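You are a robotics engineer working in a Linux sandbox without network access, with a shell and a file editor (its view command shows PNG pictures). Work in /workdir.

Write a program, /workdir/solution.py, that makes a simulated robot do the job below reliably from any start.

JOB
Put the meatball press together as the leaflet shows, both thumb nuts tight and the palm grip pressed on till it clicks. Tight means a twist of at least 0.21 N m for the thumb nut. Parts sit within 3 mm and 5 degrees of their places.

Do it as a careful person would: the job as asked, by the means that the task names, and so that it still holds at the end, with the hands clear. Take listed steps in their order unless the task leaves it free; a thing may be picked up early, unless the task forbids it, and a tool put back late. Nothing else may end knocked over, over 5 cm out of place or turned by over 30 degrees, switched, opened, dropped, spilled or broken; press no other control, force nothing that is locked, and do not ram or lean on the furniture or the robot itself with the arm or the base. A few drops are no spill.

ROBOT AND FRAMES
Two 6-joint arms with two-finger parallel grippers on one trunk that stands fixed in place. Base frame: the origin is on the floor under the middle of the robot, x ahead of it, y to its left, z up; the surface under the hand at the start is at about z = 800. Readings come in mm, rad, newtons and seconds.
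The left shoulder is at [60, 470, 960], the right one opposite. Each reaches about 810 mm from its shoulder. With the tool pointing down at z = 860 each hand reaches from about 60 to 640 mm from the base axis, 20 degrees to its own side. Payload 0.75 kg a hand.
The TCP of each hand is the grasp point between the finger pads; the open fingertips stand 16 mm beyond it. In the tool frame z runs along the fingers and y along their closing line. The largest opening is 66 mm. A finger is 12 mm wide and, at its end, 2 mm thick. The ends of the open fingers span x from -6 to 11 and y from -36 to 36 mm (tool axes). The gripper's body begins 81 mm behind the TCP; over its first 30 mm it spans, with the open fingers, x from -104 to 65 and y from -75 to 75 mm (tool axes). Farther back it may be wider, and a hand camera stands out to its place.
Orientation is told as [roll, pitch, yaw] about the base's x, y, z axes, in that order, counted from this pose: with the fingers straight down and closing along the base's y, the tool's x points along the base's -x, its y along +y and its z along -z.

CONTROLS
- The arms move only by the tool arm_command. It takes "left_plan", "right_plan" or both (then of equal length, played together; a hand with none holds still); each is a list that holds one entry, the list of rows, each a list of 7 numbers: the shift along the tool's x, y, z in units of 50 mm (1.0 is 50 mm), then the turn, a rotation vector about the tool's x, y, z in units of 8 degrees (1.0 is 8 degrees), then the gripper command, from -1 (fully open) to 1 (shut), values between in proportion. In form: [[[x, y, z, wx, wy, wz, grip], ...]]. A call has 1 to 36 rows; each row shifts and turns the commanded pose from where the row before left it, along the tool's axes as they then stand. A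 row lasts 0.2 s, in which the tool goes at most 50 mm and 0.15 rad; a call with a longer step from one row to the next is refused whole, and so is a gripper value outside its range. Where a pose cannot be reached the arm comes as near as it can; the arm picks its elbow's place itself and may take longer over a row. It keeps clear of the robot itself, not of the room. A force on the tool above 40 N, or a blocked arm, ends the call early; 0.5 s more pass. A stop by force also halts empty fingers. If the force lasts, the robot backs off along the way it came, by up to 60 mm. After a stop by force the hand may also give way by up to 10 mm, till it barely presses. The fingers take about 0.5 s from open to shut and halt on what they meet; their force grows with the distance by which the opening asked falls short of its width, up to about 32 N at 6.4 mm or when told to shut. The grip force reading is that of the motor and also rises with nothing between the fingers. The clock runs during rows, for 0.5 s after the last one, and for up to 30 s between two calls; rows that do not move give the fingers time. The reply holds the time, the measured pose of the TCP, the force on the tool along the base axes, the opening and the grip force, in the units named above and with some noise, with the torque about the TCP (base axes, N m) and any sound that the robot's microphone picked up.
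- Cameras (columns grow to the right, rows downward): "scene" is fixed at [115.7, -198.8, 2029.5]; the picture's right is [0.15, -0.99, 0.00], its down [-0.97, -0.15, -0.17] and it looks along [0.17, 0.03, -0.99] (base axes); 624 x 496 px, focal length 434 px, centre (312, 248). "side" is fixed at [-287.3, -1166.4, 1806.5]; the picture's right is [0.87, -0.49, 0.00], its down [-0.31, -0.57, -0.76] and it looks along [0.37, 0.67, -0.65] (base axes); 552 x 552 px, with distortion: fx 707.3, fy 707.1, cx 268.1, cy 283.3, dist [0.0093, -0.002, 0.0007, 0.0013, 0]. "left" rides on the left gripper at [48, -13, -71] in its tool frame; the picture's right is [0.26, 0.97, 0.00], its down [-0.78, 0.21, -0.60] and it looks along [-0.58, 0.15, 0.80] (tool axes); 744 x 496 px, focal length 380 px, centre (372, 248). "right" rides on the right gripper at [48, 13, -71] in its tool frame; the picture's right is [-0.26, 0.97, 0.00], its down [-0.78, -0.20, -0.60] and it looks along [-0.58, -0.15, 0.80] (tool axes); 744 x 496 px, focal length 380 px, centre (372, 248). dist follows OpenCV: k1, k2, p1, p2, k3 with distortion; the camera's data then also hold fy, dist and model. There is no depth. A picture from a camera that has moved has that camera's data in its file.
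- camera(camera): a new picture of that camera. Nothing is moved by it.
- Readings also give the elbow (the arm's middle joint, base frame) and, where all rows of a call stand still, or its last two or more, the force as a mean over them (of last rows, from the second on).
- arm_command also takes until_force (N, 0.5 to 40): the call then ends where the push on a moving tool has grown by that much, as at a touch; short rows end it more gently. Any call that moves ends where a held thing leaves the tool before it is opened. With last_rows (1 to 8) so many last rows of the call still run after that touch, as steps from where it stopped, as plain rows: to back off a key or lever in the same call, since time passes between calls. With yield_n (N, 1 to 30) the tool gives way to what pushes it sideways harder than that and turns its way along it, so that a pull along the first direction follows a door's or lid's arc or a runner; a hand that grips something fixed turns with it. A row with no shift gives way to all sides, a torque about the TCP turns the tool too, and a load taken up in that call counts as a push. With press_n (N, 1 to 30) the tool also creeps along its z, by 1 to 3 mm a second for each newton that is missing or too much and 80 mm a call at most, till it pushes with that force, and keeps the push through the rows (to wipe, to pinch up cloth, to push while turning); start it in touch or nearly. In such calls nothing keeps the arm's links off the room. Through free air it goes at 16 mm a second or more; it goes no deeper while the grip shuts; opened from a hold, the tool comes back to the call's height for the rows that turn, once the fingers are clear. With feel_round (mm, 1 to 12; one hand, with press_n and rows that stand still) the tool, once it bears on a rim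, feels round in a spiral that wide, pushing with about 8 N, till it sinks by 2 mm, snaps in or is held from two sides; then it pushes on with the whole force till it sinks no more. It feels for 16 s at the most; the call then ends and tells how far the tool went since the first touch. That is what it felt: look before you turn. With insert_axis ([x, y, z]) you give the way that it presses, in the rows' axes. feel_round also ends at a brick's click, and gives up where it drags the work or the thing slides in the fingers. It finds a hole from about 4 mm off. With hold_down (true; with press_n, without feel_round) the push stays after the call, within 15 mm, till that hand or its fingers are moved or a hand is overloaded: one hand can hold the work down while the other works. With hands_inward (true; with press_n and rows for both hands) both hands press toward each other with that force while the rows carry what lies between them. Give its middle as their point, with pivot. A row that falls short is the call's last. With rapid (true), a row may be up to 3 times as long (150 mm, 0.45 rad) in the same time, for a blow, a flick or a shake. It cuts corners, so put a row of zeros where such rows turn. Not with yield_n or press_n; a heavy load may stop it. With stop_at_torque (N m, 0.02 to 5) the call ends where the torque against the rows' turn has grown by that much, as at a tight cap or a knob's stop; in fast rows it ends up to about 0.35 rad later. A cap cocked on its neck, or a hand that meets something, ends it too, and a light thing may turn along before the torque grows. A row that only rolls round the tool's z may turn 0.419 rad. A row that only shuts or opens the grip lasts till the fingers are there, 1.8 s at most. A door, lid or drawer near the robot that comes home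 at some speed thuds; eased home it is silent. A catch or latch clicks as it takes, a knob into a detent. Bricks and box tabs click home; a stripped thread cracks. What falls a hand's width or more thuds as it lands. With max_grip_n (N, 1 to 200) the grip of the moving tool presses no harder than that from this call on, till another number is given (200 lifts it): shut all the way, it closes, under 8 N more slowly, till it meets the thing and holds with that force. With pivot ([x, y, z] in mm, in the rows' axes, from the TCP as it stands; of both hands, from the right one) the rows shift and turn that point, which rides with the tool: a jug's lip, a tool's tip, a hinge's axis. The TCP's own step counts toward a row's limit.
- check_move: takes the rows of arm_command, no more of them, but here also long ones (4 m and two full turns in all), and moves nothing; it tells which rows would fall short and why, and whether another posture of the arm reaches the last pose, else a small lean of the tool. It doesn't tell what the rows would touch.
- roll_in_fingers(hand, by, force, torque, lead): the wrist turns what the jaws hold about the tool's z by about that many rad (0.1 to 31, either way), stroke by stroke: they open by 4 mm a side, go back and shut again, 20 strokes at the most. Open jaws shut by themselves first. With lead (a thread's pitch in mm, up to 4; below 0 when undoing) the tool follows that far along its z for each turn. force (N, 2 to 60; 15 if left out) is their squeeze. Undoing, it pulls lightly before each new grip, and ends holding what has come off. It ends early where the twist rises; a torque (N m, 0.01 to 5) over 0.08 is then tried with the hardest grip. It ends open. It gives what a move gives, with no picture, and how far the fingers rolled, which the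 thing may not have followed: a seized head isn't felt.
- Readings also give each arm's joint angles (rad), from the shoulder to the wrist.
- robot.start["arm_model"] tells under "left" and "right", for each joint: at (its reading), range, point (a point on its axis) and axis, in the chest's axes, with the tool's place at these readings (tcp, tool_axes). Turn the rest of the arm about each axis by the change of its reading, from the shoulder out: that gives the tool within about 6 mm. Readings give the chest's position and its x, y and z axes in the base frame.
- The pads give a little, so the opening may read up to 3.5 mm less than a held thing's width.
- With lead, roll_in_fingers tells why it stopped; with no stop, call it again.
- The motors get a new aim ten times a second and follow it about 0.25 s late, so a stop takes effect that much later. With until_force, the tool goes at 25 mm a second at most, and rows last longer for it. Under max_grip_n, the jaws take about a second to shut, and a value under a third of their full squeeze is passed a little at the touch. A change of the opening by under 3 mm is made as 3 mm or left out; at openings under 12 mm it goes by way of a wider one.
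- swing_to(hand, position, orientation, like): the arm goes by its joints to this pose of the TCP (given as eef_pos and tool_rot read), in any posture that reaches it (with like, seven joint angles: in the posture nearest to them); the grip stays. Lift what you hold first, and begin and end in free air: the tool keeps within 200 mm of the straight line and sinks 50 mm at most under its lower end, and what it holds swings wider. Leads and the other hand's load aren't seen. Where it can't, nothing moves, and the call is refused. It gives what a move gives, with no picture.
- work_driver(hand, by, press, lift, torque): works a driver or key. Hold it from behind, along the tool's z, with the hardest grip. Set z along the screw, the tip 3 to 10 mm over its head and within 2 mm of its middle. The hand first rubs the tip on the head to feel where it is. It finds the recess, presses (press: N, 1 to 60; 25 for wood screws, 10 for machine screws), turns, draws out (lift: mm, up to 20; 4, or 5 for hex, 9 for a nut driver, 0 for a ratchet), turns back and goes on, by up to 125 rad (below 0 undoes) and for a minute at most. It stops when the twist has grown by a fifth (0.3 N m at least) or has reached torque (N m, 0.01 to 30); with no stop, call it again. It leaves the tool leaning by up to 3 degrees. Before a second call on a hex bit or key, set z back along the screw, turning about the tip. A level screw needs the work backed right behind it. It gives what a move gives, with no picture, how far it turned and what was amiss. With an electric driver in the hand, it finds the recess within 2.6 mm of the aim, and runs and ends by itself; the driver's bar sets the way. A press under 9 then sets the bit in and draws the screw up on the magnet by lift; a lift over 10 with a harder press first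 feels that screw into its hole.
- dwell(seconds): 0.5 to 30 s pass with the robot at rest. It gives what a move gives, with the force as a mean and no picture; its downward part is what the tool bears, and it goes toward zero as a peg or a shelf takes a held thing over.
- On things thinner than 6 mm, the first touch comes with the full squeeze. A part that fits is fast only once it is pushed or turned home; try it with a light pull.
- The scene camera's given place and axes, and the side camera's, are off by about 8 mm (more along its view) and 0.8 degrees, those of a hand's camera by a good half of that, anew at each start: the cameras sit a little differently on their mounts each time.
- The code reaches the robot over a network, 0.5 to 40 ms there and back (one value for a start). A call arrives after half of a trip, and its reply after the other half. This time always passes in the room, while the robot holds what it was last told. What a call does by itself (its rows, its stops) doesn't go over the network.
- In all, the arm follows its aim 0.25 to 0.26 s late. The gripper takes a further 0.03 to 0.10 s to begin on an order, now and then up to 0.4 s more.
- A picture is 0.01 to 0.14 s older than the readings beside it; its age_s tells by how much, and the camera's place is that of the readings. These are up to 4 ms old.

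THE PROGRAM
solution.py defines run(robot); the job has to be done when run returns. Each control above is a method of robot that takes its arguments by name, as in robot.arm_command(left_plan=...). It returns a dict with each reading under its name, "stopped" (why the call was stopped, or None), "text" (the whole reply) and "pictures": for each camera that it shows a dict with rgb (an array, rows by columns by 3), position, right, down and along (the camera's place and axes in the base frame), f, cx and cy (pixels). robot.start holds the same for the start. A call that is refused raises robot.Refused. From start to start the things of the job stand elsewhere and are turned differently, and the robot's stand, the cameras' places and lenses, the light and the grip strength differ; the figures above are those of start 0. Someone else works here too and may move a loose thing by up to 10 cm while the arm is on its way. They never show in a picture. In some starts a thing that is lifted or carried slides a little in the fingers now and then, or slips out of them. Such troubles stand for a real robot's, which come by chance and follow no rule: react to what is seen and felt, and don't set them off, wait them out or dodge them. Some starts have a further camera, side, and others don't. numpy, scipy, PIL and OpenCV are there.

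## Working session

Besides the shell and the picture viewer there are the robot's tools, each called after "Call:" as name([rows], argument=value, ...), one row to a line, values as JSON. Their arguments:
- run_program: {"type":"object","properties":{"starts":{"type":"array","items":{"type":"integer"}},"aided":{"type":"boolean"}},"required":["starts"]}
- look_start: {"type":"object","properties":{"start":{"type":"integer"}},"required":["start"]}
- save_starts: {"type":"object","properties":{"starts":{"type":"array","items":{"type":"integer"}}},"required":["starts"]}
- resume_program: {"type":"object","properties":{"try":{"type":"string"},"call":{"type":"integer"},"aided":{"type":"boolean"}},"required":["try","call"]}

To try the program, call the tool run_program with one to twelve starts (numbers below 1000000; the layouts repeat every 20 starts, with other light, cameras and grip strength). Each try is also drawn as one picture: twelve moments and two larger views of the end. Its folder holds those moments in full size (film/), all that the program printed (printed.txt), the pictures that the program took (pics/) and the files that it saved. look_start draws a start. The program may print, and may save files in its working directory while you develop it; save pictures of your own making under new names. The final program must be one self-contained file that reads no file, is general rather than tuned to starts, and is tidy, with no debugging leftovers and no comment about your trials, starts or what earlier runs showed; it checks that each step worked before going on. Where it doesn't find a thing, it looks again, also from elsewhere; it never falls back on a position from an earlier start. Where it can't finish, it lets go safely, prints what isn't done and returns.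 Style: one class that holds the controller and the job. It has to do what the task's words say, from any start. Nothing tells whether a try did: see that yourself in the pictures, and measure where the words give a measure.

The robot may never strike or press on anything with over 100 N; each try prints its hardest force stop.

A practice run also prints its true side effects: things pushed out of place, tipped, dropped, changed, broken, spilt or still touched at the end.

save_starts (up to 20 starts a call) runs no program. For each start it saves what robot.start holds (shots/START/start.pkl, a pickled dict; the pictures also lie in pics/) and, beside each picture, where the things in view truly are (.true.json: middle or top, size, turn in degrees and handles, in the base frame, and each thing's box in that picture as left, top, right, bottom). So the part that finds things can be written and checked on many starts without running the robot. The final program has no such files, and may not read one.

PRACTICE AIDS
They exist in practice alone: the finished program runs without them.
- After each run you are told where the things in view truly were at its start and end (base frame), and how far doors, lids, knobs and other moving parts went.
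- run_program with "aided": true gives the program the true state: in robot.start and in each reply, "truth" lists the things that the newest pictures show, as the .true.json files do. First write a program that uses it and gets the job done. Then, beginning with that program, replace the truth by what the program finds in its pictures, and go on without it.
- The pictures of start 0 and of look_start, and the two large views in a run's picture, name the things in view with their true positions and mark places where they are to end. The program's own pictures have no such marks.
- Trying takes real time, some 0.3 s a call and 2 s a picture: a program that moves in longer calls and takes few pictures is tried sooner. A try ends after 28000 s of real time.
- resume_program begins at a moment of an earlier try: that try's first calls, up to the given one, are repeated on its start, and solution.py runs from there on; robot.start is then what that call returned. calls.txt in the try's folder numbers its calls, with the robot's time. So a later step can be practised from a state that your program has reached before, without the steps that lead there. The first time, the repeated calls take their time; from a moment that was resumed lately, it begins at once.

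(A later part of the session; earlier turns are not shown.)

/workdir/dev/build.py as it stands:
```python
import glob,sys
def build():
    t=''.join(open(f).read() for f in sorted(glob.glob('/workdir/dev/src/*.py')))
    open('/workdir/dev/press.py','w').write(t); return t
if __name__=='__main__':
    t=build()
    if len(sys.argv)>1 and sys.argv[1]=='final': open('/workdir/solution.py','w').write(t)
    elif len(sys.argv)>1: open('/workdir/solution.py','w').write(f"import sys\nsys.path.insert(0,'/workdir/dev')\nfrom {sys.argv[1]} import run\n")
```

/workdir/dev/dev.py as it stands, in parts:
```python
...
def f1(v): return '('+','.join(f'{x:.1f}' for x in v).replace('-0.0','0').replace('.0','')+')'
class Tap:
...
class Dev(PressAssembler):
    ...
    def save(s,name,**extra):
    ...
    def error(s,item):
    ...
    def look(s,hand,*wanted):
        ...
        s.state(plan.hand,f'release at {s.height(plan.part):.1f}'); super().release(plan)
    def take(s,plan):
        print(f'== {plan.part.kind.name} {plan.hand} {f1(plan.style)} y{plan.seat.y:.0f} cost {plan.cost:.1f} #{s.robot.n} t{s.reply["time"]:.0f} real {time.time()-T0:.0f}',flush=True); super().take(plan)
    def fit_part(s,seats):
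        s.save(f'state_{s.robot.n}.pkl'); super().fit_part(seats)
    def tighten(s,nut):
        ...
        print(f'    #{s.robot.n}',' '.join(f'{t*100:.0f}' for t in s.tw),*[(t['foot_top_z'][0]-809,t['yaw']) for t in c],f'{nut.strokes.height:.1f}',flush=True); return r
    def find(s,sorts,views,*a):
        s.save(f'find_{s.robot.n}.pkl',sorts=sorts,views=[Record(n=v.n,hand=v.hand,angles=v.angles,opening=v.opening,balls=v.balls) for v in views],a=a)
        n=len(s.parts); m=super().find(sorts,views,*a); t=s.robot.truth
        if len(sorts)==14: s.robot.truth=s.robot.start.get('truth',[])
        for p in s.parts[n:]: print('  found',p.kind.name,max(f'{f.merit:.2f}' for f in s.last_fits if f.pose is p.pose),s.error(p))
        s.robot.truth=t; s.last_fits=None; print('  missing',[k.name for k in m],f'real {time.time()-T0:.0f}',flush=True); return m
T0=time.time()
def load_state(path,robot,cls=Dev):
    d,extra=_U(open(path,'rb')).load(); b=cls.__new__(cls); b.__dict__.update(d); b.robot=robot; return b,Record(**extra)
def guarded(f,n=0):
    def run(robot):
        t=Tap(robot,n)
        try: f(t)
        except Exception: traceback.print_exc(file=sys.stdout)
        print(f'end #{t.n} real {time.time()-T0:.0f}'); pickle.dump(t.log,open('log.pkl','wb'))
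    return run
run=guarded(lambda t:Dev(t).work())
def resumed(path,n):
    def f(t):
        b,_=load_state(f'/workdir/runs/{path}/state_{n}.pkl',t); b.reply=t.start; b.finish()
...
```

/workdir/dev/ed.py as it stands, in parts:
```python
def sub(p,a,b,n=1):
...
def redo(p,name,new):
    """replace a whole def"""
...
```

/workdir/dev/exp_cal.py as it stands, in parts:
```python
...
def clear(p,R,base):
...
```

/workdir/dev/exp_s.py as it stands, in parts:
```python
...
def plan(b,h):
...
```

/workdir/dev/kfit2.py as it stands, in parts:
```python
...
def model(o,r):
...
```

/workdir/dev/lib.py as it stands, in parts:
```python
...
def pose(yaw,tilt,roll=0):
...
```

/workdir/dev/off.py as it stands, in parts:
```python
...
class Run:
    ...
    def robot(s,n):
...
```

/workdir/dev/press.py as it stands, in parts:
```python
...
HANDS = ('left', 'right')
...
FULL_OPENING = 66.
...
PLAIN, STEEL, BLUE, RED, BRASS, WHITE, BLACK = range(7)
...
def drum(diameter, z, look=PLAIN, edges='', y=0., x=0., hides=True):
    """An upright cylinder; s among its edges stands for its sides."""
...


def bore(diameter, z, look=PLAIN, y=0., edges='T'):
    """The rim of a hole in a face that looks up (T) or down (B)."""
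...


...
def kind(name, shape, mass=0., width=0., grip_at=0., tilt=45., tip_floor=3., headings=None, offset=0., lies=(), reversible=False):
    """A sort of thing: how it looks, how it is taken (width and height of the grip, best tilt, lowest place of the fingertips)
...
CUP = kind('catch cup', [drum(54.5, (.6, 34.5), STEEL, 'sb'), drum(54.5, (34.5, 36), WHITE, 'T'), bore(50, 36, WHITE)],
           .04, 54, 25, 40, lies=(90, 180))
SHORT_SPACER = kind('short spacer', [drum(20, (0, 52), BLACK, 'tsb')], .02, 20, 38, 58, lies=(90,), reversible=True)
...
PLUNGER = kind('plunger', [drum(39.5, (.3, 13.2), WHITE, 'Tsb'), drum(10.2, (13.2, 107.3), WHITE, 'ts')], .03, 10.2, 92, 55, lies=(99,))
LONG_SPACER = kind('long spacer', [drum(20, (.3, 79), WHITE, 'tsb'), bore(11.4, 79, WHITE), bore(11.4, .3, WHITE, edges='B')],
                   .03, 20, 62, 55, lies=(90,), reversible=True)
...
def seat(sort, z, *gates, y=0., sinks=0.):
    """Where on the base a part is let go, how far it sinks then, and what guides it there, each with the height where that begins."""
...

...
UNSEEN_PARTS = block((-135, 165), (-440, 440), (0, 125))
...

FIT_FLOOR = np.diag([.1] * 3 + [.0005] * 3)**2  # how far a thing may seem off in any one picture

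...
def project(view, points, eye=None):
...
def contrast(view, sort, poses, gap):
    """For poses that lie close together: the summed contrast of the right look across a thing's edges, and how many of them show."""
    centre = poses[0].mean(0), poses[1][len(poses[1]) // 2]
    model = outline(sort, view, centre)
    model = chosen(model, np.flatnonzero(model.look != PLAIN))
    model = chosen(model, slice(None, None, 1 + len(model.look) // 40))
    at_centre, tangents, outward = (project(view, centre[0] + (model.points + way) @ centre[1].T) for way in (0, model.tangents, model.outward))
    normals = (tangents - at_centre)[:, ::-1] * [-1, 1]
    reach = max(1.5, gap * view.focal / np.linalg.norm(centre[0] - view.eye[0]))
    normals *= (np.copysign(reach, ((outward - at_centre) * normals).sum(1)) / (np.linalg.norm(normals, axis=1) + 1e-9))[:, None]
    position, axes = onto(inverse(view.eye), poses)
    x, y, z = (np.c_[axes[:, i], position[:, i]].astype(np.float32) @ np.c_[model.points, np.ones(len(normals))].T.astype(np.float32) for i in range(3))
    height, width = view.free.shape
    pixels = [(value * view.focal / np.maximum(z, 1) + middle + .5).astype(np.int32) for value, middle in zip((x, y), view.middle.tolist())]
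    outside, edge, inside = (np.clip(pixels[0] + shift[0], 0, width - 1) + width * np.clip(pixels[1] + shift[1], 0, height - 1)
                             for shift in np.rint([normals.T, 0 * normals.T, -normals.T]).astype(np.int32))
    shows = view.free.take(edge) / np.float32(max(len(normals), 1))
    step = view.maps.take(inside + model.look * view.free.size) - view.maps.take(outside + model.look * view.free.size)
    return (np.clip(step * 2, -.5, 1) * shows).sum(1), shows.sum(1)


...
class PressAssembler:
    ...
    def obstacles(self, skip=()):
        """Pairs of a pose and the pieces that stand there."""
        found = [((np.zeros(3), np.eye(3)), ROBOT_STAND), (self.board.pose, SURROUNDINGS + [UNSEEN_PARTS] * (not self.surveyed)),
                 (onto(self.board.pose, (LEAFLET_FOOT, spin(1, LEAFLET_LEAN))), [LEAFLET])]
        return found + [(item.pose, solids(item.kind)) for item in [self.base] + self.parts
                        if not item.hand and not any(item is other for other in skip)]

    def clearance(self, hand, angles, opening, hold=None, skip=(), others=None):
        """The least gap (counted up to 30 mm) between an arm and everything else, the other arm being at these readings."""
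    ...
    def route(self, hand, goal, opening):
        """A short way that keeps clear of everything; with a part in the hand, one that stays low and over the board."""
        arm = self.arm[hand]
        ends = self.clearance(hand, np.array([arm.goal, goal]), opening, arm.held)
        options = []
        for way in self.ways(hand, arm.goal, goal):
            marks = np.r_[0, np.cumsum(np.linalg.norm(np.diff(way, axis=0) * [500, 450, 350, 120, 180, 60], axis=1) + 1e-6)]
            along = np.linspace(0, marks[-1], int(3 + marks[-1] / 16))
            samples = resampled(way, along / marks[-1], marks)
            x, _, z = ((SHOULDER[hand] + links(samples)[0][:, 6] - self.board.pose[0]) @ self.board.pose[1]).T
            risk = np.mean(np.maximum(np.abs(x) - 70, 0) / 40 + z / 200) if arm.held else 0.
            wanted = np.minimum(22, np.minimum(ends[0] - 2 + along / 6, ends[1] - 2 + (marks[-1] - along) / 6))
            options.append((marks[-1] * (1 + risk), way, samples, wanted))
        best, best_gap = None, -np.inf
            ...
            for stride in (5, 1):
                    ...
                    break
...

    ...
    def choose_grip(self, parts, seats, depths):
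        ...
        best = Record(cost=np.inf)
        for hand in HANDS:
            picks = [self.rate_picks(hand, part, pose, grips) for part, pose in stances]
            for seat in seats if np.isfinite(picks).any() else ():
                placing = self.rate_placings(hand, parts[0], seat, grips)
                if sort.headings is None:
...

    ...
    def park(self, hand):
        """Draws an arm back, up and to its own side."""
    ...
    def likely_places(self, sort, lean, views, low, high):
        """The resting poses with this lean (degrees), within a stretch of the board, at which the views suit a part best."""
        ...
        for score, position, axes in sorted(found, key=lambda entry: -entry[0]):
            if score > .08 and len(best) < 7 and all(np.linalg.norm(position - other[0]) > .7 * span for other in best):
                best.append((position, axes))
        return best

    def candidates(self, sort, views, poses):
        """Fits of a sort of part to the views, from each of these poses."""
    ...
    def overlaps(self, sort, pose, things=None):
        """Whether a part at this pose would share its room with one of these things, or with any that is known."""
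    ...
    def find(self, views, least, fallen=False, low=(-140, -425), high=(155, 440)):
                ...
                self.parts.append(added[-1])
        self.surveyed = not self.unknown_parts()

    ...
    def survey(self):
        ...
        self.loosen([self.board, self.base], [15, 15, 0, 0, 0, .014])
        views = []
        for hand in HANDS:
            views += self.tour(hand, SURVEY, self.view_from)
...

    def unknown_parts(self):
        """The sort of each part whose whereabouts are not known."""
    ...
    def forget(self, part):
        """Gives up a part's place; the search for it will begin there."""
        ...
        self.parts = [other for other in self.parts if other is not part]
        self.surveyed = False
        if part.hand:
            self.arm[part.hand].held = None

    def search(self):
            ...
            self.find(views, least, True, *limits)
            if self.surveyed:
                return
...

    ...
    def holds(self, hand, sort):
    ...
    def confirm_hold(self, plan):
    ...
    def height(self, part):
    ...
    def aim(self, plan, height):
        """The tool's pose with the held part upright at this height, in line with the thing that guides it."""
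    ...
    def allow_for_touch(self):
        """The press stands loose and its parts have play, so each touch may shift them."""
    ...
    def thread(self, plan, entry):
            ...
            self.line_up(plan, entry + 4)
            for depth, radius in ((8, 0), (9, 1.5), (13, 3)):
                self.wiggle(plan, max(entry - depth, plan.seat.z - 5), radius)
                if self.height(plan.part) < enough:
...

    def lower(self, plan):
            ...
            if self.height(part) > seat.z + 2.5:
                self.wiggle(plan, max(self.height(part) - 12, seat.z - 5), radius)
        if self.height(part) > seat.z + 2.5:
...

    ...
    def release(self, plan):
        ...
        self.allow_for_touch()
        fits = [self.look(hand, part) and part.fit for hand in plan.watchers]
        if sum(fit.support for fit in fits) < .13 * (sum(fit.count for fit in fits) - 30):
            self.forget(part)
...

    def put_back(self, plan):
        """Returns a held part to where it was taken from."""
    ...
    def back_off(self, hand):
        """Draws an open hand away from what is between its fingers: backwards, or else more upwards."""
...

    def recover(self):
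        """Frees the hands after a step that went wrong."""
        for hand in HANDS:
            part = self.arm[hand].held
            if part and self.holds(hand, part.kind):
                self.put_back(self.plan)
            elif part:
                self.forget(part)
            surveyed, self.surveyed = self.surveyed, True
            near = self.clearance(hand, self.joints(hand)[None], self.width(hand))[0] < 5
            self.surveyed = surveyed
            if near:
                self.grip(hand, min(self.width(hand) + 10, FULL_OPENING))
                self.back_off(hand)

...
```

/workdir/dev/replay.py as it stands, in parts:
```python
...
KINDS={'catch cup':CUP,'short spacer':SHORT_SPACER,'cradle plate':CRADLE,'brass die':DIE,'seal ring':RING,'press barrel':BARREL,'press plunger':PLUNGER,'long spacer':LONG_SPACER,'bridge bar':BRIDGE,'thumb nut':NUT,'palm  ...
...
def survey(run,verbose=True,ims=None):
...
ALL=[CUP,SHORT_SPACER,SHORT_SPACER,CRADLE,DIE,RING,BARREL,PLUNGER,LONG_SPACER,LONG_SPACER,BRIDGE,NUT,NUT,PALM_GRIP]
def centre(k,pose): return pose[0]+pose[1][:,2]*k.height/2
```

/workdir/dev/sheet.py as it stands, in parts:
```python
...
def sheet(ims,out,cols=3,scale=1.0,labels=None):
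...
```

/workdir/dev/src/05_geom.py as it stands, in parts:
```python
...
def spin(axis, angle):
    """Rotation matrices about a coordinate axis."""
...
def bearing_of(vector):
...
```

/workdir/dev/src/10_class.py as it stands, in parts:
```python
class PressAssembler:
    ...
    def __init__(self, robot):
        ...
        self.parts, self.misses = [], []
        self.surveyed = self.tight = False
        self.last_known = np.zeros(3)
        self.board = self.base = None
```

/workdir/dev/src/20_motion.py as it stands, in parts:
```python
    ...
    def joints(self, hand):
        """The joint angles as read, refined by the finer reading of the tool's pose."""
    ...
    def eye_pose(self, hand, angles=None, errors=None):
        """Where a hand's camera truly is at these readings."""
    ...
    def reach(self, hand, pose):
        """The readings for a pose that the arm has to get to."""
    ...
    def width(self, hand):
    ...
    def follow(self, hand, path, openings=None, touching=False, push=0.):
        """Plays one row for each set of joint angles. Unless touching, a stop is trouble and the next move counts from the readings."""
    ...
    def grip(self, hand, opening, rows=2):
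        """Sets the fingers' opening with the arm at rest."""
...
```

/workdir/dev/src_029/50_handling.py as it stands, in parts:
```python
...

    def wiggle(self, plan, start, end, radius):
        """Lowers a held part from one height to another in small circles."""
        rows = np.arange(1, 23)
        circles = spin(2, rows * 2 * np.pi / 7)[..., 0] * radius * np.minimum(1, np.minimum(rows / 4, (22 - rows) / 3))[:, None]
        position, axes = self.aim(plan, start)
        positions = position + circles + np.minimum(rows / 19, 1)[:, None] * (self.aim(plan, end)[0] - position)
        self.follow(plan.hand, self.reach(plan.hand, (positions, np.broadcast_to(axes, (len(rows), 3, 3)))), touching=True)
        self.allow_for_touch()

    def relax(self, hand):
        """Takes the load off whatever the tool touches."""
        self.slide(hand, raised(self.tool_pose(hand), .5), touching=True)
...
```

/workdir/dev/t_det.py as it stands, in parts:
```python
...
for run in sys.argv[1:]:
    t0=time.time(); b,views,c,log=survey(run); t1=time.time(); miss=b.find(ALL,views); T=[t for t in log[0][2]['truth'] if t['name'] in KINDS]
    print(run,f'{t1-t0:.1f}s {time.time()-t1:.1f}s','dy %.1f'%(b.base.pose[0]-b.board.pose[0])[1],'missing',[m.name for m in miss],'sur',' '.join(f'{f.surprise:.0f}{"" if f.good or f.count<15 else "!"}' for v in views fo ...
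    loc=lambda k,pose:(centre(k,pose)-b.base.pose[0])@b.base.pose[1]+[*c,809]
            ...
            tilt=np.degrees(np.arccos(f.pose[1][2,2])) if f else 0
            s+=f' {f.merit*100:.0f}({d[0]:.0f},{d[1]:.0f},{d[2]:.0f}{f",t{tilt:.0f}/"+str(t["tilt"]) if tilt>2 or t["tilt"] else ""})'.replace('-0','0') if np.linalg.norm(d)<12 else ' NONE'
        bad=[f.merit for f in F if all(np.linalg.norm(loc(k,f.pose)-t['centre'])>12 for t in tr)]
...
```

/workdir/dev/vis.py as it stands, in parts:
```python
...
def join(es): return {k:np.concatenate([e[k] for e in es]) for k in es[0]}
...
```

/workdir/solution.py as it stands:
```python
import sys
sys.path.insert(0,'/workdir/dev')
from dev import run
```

```bash
cd /workdir/dev; export OPENBLAS_NUM_THREADS=1; python3 - <<'EOF'
from ed import *
redo('50','wiggle','''
    def wiggle(self, plan, start, end, radius):
        """Lowers a held part from one height to another: straight, or in three circles of this radius."""
        rows = np.arange(1, 27 if radius else 10)
        circles = spin(2, rows * 2 * np.pi / 8)[..., 0] * radius * np.minimum(np.minimum(rows, rows[-1] - rows) / 3, 1)[:, None]
        position, axes = self.aim(plan, start)
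        positions = position + circles + np.minimum(rows / (rows[-1] - 1), 1)[:, None] * (self.aim(plan, end)[0] - position)
        self.follow(plan.hand, self.reach(plan.hand, (positions, np.broadcast_to(axes, (len(rows), 3, 3)))), touching=True)
        self.allow_for_touch()
        self.confirm_hold(plan)
''')
sub('50',"""            for depth, radius in ((8, 0), (9, 1.5), (13, 3)):
                self.wiggle(plan, max(entry - depth, plan.seat.z - 5), radius)""","""            for above, below, radius in ((4, 8, 0), (2, 9, 2), (2, 10, 3.5)):
                self.wiggle(plan, entry + above, max(entry - below, plan.seat.z - 5), radius)""")
sub('50',"self.wiggle(plan, max(self.height(part) - 12, seat.z - 5), radius)","self.wiggle(plan, self.height(part), max(self.height(part) - 12, seat.z - 5), radius)")
sub('50',"""        fits = [self.look(hand, part) and part.fit for hand in plan.watchers]
        if sum(fit.support for fit in fits) < .13 * (sum(fit.count for fit in fits) - 30):""","""        support = count = 0
        for hand in plan.watchers:
            self.look(hand, part)
            support, count = support + part.fit.support, count + part.fit.count
        if support < .13 * (count - 30):""")
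redo('70','recover','''
    def recover(self):
        """Frees the hands after a step that went wrong."""
        for hand in HANDS:
            part = self.arm[hand].held
            if part and self.holds(hand, part.kind):
                self.put_back(self.plan)
                continue
            if part:
                self.forget(part)
            if self.clearance(hand, self.joints(hand)[None], self.width(hand))[0] < 5:
                self.grip(hand, min(self.width(hand) + 10, FULL_OPENING))
                self.back_off(hand)
''')
sub('10',"        self.surveyed = self.tight = False\n","        self.unseen, self.tight = [UNSEEN_PARTS], False\n")
sub('30',"SURROUNDINGS + [UNSEEN_PARTS] * (not self.surveyed))","SURROUNDINGS + self.unseen)")
sub('30',"""            risk = np.mean(np.maximum(np.abs(x) - 70, 0) / 40 + z / 200) if arm.held else 0.
""","""            risk = np.mean(np.maximum(np.abs(x) - 70, 0) / 40 + z / 200 if arm.held else np.maximum(160 - z, 0) / (10 if astray else 200))
""")
sub('30',"        options = []\n        for way in self.ways","        options, astray = [], self.unknown_parts()\n        for way in self.ways")
sub('30','"""A short way that keeps clear of everything; with a part in the hand, one that stays low and over the board."""','"""A short way that keeps clear of everything: low and over the board with a part in the hand, high while a part is astray."""')
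sub('40',"        self.surveyed = not self.unknown_parts()","        self.unseen = [UNSEEN_PARTS] if self.unknown_parts() else []")
sub('45',"        self.surveyed = False\n","")
sub('45',"""        views = []
        for hand, stops, least, limits""","""        for hand in HANDS:
            self.park(hand)
        views, self.unseen = [], [UNSEEN_PARTS]
        for hand, stops, least, limits""")
sub('45',"            if self.surveyed:","            if not self.unseen:")

# dev logger
d='/workdir/dev/dev.py'
sub(d,"""    def take(s,plan):
        print(f'== {plan.part.kind.name} {plan.hand} {f1(plan.style)} y""","""    def take(s,plan):
        z=plan.grip[1][:,2]; style=np.degrees([bearing_of(z),np.arccos(-z[2]),np.pi*(plan.grip[1][2,0]>1e-6)])
        print(f'== {plan.part.kind.name} {plan.hand} {f1(style)} y""")
sub(d,"""    def fit_part(s,seats):
        s.save(f'state_{s.robot.n}.pkl'); super().fit_part(seats)""","""    def fit_part(s):
        s.save(f'state_{s.robot.n}.pkl'); super().fit_part()""")
t=open(d).read(); a=t.index("    def find(s,"); b=t.index("T0=time.time()")
t=t[:a]+'''    def candidates(s,*a):
        f=super().candidates(*a); FITS.extend(f); return f
    def find(s,views,*a):
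        s.save(f'find_{s.robot.n}.pkl',views=[Record(n=v.n,hand=v.hand,angles=v.angles,opening=v.opening,balls=v.balls) for v in views],a=a)
        n=len(s.parts); FITS.clear(); super().find(views,*a); t=s.robot.truth
        if n==0: s.robot.truth=s.robot.start.get('truth',[])
        for p in s.parts[n:]: print('  FOUND' if n else '  found',p.kind.name,max(f'{f.merit:.2f}' for f in FITS if f.pose is p.pose),s.error(p))
        s.robot.truth=t; print('  missing',[k.name for k in s.unknown_parts()],f'real {time.time()-T0:.0f}',flush=True)
FITS=[]
'''+t[b:]
a=t.index("def guarded"); b=t.index("run=guarded")
t=t[:a]+'''def guarded(f,n=0):
    def run(robot):
        t=Tap(robot,n); out=sys.stdout; sys.stdout=open('trace.txt','w',buffering=1)
        try: f(t)
        except Exception: traceback.print_exc(file=sys.stdout,limit=-3)
        print(f'end #{t.n} real {time.time()-T0:.0f}'); pickle.dump(t.log,open('log.pkl','wb')); sys.stdout=out
        for l in open('trace.txt'):
            if any(k in l for k in ('Trouble','Error','FOUND','end #')) and 'raise' not in l: print(l.strip()[:120])
    return run
'''+t[b:]
open(d,'w').write(t)
sub('/workdir/dev/t_det.py',"miss=b.find(ALL,views);","F_=[]; oc=b.candidates; b.candidates=lambda *a:(lambda f:(F_.extend(f),f)[1])(oc(*a)); b.find(views,.2); miss=b.unknown_parts(); b.last_fits=F_;")
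sub('/workdir/dev/t_det.py',""",'sur',' '.join(f'{f.surprise:.0f}{"" if f.good or f.count<15 else "!"}' for v in views for f in v.fits))""",")")
sub('/workdir/dev/t_det.py',"""s+=f' {f.merit*100:.0f}({d[0]:.0f},{d[1]:.0f},{d[2]:.0f}{f",t{tilt:.0f}/"+str(t["tilt"]) if tilt>2 or t["tilt"] else ""})'.replace('-0','0')""","""s+=f' {f.merit*100:.0f}'+(f'(e{np.linalg.norm(d):.0f})' if np.linalg.norm(d)>3 else '')""")
EOF
python3 build.py dev; grep -n "surveyed" src/*.py dev.py; sed -i 's/^NV=12/NV=14/' replay.py; (timeout 570 python3 t_det.py 027_start0 027_start1 027_start2 027_start3 027_start4 > t1.out 2>&1 & timeout 570 python3 t_det.py 027_start5 027_start6 027_start7 027_start8 027_start9 > t2.out 2>&1; wait); cat t1.out t2.out
```

```text
027_start0 3.7s 32.3s dy -0.1 missing []
    cacu 35 x7 | shsp 52 43 x8 | crpl 74 x40 | brdi 45 x16 | seri 59 x9 | baba 40 x11 | plpl 40 x9 | losp 47(e3) 57 x23 | brba 67 x31 | thnu 35 29 x9 | pagr 52 x12
027_start1 3.6s 33.0s dy 1.4 missing []
    cacu 36 x7 | shsp 24 55 x19 | crpl 75 x39 | brdi 44 x17 | seri 61 x11 | baba 40 x13 | plpl 54 x10 | losp 53 61 x20 | brba 61 x33 | thnu 32 34 x8 | pagr 51 x22
027_start2 4.1s 32.1s dy 0.4 missing []
    cacu 32 x12 | shsp 71 61 x12 | crpl 73 x33 | brdi 48 x11 | seri 62 x11 | baba 42 x17 | plpl 66 x17 | losp 54 60 x32 | brba 69 x35 | thnu 30 39 x10 | pagr 63 x20
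027_start3 3.4s 32.7s dy -0.1 missing []
    cacu 36 x12 | shsp 60 51 x13 | crpl 77 x47 | brdi 41 x20 | seri 61 x11 | baba 47 x15 | plpl 65 x11 | losp 48 58 x31 | brba 59 x32 | thnu 33 38 x10 | pagr 64 x16
027_start4 3.6s 36.5s dy -0.1 missing []
    cacu 44 x7 | shsp 37 73 x17 | crpl 81 x46 | brdi 47 x13 | seri 59 x8 | baba 48 x9 | plpl 64 x13 | losp 60 62 x27 | brba 70 x37 | thnu 36 38 x13 | pagr 46 x14
027_start5 3.7s 32.1s dy 0.1 missing []
    cacu 40 x6 | shsp 38 42 x18 | crpl 79 x44 | brdi 43 x10 | seri 57 x11 | baba 42 x12 | plpl 64 x12 | losp 38 62 x27 | brba 64 x32 | thnu 33 34 x9 | pagr 54 x20
027_start6 3.6s 34.4s dy 0.0 missing []
    cacu 37 x6 | shsp 65 49 x13 | crpl 76 x37 | brdi 44 x10 | seri 61 x9 | baba 47 x11 | plpl 68 x10 | losp 59 56 x20 | brba 62 x30 | thnu 32 37 x11 | pagr 38 x23
027_start7 3.8s 34.5s dy -0.2 missing []
    cacu 42 x7 | shsp 68 57 x20 | crpl 81 x46 | brdi 49 x20 | seri 67 x10 | baba 51 x12 | plpl 65 x13 | losp NONE 63 x23 | brba 65 x30 | thnu 40 35 x13 | pagr 70 x14
027_start8 3.5s 34.1s dy -0.1 missing []
    cacu 45 x7 | shsp 67 59 x9 | crpl 82 x46 | brdi 46 x8 | seri 63 x11 | baba 45 x13 | plpl 62 x12 | losp 51 46 x25 | brba 68 x33 | thnu 32 33 x9 | pagr 54 x11
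027_start9 3.7s 35.0s dy -1.0 missing []
    cacu 38 x10 | shsp 74 45 x14 | crpl 79 x51 | brdi 36 x10 | seri 51 x7 | baba 38 x13 | plpl 53 x13 | losp 55 58 x30 | brba 66 x32 | thnu 31 35 x12 | pagr 59 x17
```

```bash
cd /workdir/dev; export OPENBLAS_NUM_THREADS=1; cat > t1.py <<'EOF'
from replay import *
b,views,c,log=survey('027_start7'); print(len(views))
T=[t for t in log[0][2]['truth'] if t['name']=='long spacer']; print([(np.array(t['centre'])-[*c,800],t['tilt']) for t in T])
for v in views: v.eye=b.eye_pose(v.hand,v.angles)
P=b.likely_places(LONG_SPACER,0,views,(-140,-425),(155,440)); F=b.candidates(LONG_SPACER,views,P)
for p,f in zip(P,F): print((p[0]-b.board.pose[0])@b.board.pose[1],round(f.merit,2),b.overlaps(f.kind,f.pose))
ims=[]
for t in T:
  p=(np.array(t['centre'])-[*c,809])@b.base.pose[1].T+b.base.pose[0]
  for v in views:
    u=project(v,p)
    if (u>0).all() and (u<[744,496]).all() and np.linalg.norm(p-v.eye[0])<450: ims.append(cv2.resize(cv2.getRectSubPix(v.rgb,(160,160),tuple(map(float,u))),None,fx=1.5,fy=1.5))
sheet(ims,'/workdir/v/a.png',5,1,range(len(ims)))
EOF
python3 t1.py
```

```text
12
[(array([-117.,  142.,   39.]), 0), (array([ -4., 313.,  48.]), 0)]
[ -5.  312.5   8.7] 0.63 False
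[-117.5 -285.    -0.3] 0.23 False
[-115.  -170.    11.2] 0.16 False
[-115.  -182.5   11.2] 0.16 False
[-117.5 -255.    -0.3] 0.2 False
[-112.5  395.    11.2] 0.09 False
[-115.  -160.    11.2] 0.17 False
```

View /workdir/v/a.png

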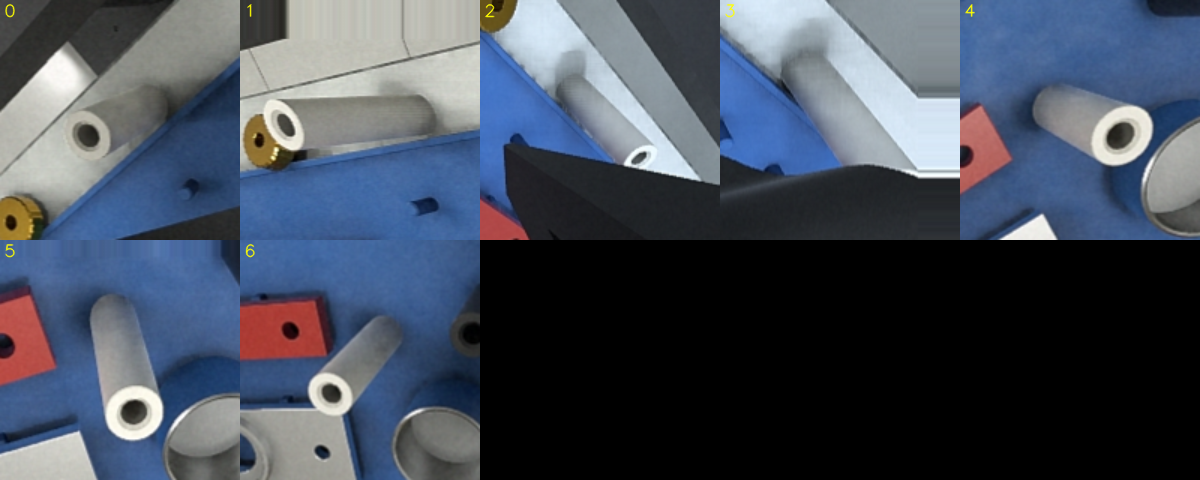

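```bash
cd /workdir/dev; export OPENBLAS_NUM_THREADS=1; python3 - <<'EOF'
from ed import *
sub('08',"""    shows = view.free.take(edge) / np.float32(max(len(normals), 1))
""","""    weights = np.bincount(model.group)[model.group]**-GP[0]
    shows = view.free.take(edge) * (weights / max(weights.sum(), 1)).astype(np.float32)
""")
sub('08',"np.clip(step * 2, -.5, 1)","np.clip(step * 2, -GP[1], 1)")
sub('08',"FIT_FLOOR =","GP=[0,.5]\nFIT_FLOOR =")
sub('07',"[drum(20, (.3, 79), WHITE, 'tsb'), bore(11.4, 79, WHITE)","[drum(20, (.3, 79), WHITE, 'Tsb'), bore(11, 79, WHITE)")
sub('07',"bore(11.4, .3, WHITE, edges='B')","bore(11, .3, WHITE, edges='B')")
sub('40',"                best.append((position, axes))","                best.append((position, axes)); self.sc=getattr(self,'sc',[])+[score]")
EOF
python3 build.py; cat > t1.py <<'EOF'
from replay import *
import press
for run in sys.argv[1:]:
    b,views,c,log=survey(run)
    for v in views: v.eye=b.eye_pose(v.hand,v.angles)
    out=run[-1]
    for k in (LONG_SPACER,PLUNGER,CUP,SHORT_SPACER):
        T=[(np.array(t['centre'])-[*c,809])@b.base.pose[1].T+b.base.pose[0] for t in log[0][2]['truth'] if KINDS.get(t['name']) is k]; out+=' |'
        for g in ([0.,.5],[.5,.2],[1.,.2]):
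            press.GP[:]=g; b.sc=[]; P=b.likely_places(k,0,views,(-140,-425),(155,440))
            d=np.array([[np.linalg.norm(centre(k,p)-t) for p in P] for t in T]); s=np.array(b.sc)
            out+=f' {min(s[r<8].max(initial=0) for r in d)*100:.0f}/{s[d.min(0)>14].max(initial=0)*100:.0f}'
    print(out,flush=True)
EOF
(timeout 570 python3 t1.py 027_start0 027_start1 027_start2 027_start3 027_start4 > t1.out 2>&1 & timeout 570 python3 t1.py 027_start5 027_start6 027_start7 027_start8 027_start9 > t2.out 2>&1; wait); cat t1.out t2.out
```

```text
0 | 0/29 25/25 23/21 | 43/26 46/29 47/33 | 21/25 23/28 21/29 | 53/25 50/28 47/30
1 | 55/34 54/28 54/23 | 74/23 74/25 74/27 | 25/25 30/28 28/29 | 34/30 34/34 33/38
2 | 59/37 57/31 56/25 | 54/28 53/29 52/30 | 26/29 30/32 29/35 | 64/25 65/28 65/29
3 | 40/44 41/40 39/37 | 69/27 68/26 66/28 | 23/22 28/26 26/27 | 67/30 66/32 65/34
4 | 65/25 64/21 63/24 | 75/29 75/28 75/28 | 16/23 24/25 24/27 | 35/27 34/28 35/29
5 | 32/37 38/31 39/31 | 67/27 66/28 66/30 | 20/25 25/28 24/29 | 32/33 33/33 33/37
6 | 63/27 61/19 60/22 | 60/24 61/26 63/27 | 25/28 30/29 28/30 | 49/27 50/27 50/31
7 | 0/28 22/25 29/23 | 57/34 58/35 59/37 | 25/26 29/29 28/31 | 60/29 61/32 59/35
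8 | 36/30 40/25 44/23 | 68/26 70/26 72/27 | 22/25 27/28 25/30 | 49/26 49/29 49/32
9 | 62/33 61/26 59/21 | 69/28 69/29 69/30 | 24/27 28/30 26/32 | 44/25 39/28 40/30
```

```bash
cd /workdir/dev; export OPENBLAS_NUM_THREADS=1; python3 - <<'EOF'
from ed import *
sub('08',"GP=[0,.5]\n","")
sub('08',"weights = np.bincount(model.group)[model.group]**-GP[0]","weights = np.bincount(model.group)[model.group]**-.6 * np.where(model.look == STEEL, .3, 1)")
sub('08',"(weights / max(weights.sum(), 1))","(weights / (weights.sum() + 1e-6))")
sub('08',"-GP[1], 1)","-.2, 1)")
sub('40',"; self.sc=getattr(self,'sc',[])+[score]","")
sub('40',"len(best) < 7 and all(np.linalg.norm(position - other[0]) > .7 * span for","len(best) < 12 and all(np.linalg.norm(position - other[0]) > max(.7 * span, 12) for")
EOF
python3 build.py dev; (timeout 570 python3 t_det.py 027_start0 027_start1 027_start2 027_start3 027_start4 > t1.out 2>&1 & timeout 570 python3 t_det.py 027_start5 027_start6 027_start7 027_start8 027_start9 > t2.out 2>&1; wait); cat t1.out t2.out | grep -v "missing \[\]"
```

```text
    cacu 35 x8 | shsp 52 43 x11 | crpl 74 x27 | brdi 45 x17 | seri 59 x9 | baba 40 x8 | plpl 40 x9 | losp 47(e5) 57 x21 | brba 67 x31 | thnu 35 28 x9 | pagr 52 x17
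    cacu 36 x7 | shsp 24 58 x19 | crpl 75 x14 | brdi 44 x17 | seri 61 x11 | baba 40 x13 | plpl 54 x10 | losp 53 59 x20 | brba 62 x34 | thnu 32 34 x9 | pagr 51 x22
    cacu 32 x12 | shsp 73 64 x12 | crpl 73 x29 | brdi 48 x20 | seri 62 x11 | baba 42 x16 | plpl 66 x18 | losp 54 60 x26 | brba 69 x34 | thnu 29 39 x11 | pagr 63 x20
    cacu 36 x12 | shsp 60 51 x16 | crpl 77 x19 | brdi 41 x20 | seri 60 x11 | baba 47 x12 | plpl 65 x11 | losp 50 59 x28 | brba 59 x30 | thnu 33 38 x10 | pagr 64 x17
    cacu 44 x9 | shsp 36 73 x16 | crpl 81 x25 | brdi 47 x13 | seri 59 x9 | baba 48 x8 | plpl 64 x13 | losp 61 63 x27 | brba 70 x31 | thnu 36 37 x13 | pagr 46 x14
    cacu 40 x11 | shsp 37 42 x18 | crpl 79 x21 | brdi 43 x15 | seri 57 x11 | baba 41 x11 | plpl 64 x14 | losp 39 61 x28 | brba 64 x31 | thnu 33 34 x9 | pagr 54 x20
    cacu 37 x10 | shsp 65 49 x16 | crpl 76 x21 | brdi 44 x12 | seri 61 x9 | baba 47 x7 | plpl 68 x11 | losp 59 57 x19 | brba 62 x30 | thnu 32 36 x11 | pagr 38 x23
    cacu 42 x8 | shsp 73 60 x34 | crpl 81 x24 | brdi 49 x20 | seri 67 x10 | baba 51 x11 | plpl 65 x13 | losp 28 64 x25 | brba 66 x30 | thnu 40 35 x13 | pagr 70 x21
    cacu 45 x6 | shsp 67 59 x14 | crpl 82 x24 | brdi 46 x8 | seri 63 x10 | baba 45 x9 | plpl 62 x12 | losp 55 46 x24 | brba 69 x33 | thnu 32 33 x9 | pagr 54 x17
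    cacu 39 x10 | shsp 76 47 x19 | crpl 79 x24 | brdi 36 x10 | seri 51 x7 | baba 38 x13 | plpl 53 x13 | losp 57 60 x27 | brba 66 x31 | thnu 31 35 x12 | pagr 59 x17
```

```bash
cd /workdir/dev; export OPENBLAS_NUM_THREADS=1; python3 - <<'EOF'
from ed import *
sub('07',"[drum(20, (.3, 79), WHITE, 'Tsb'), bore(11, 79, WHITE), bore(11, .3, WHITE, edges='B')],\n                   .03,","[drum(20, (.3, 78), STEEL, 'sb'), drum(20, (78, 79), WHITE, 'T'), bore(11, 79, WHITE),\n                                   bore(11, .3, WHITE, edges='B')], .03,")
EOF
sed -i 's/STEEL/GREY/g' src/*.py; python3 build.py dev; cat > t1.py <<'EOF'
from replay import *
for run in sys.argv[1:]:
    b,views,c,log=survey(run)
    for v in views: v.eye=b.eye_pose(v.hand,v.angles)
    out=run[-1]
    for k in (LONG_SPACER,SHORT_SPACER):
        T=[(np.array(t['centre'])-[*c,809])@b.base.pose[1].T+b.base.pose[0] for t in log[0][2]['truth'] if KINDS.get(t['name']) is k]; out+=' |'
        F=[f for f in b.candidates(k,views,b.likely_places(k,0,views,(-140,-425),(155,440))) if not b.overlaps(k,f.pose)]
        d=np.array([[np.linalg.norm(centre(k,f.pose)-t) for f in F] for t in T]); s=np.array([f.merit for f in F])
        w=np.argmax(s*(d.min(0)>14)); m=np.argmin([s[r<8].max(initial=0) for r in d])
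        out+=f' {[round(s[r<8].max(initial=0)*100) for r in d]} (weak at {np.round(T[m]-b.board.pose[0])}) x{s[w]*100:.0f} at {np.round(F[w].pose[0]-b.board.pose[0])}'
    print(out,flush=True)
EOF
(timeout 570 python3 t1.py 027_start0 027_start1 027_start2 027_start3 027_start4 > t1.out 2>&1 & timeout 570 python3 t1.py 027_start5 027_start6 027_start7 027_start8 027_start9 > t2.out 2>&1; wait); cat t1.out t2.out
```

```text
0 | [41, 47] (weak at [-118.  380.   39.]) x22 at [-93. 249.   9.] | [52, 42] (weak at [-93. 249.  35.]) x11 at [ 141. -411.    0.]
1 | [39, 44] (weak at [-11. 365.  48.]) x15 at [ -61. -314.    9.] | [24, 58] (weak at [-117.  306.   26.]) x19 at [ 137. -413.   -1.]
2 | [42, 46] (weak at [-12. 368.  48.]) x16 at [-116.  368.   11.] | [73, 64] (weak at [  28.  271.   35.]) x11 at [ 140. -300.   -3.]
3 | [37, 45] (weak at [ 118.  278.   39.]) x17 at [-112.  268.   11.] | [60, 51] (weak at [-72. 329.  35.]) x16 at [  61. -356.    9.]
4 | [50, 49] (weak at [-67. 343.  48.]) x9 at [ -58. -231.    9.] | [37, 73] (weak at [ 119.   41.   26.]) x16 at [ 139. -406.   -0.]
5 | [38, 48] (weak at [  87.  404.   39.]) x19 at [  70.  396.   13.] | [37, 43] (weak at [-55. 269.  35.]) x18 at [ 138.  399.    1.]
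6 | [48, 46] (weak at [-43. 339.  48.]) x13 at [ -73. -281.    9.] | [65, 49] (weak at [-71. 278.  35.]) x15 at [ 139. -417.    1.]
7 | [37, 51] (weak at [-118.  141.   39.]) x5 at [ 111.  374.   11.] | [73, 60] (weak at [-19. 371.  35.]) x34 at [-118.  143.    0.]
8 | [43, 35] (weak at [-80. 119.  48.]) x15 at [-115.  291.   11.] | [67, 59] (weak at [-55. 356.  35.]) x15 at [ 136. -419.    1.]
9 | [45, 48] (weak at [-58. 342.  48.]) x11 at [-83. 261.   9.] | [76, 47] (weak at [-79. 261.  35.]) x19 at [ 143. -424.    0.]
```

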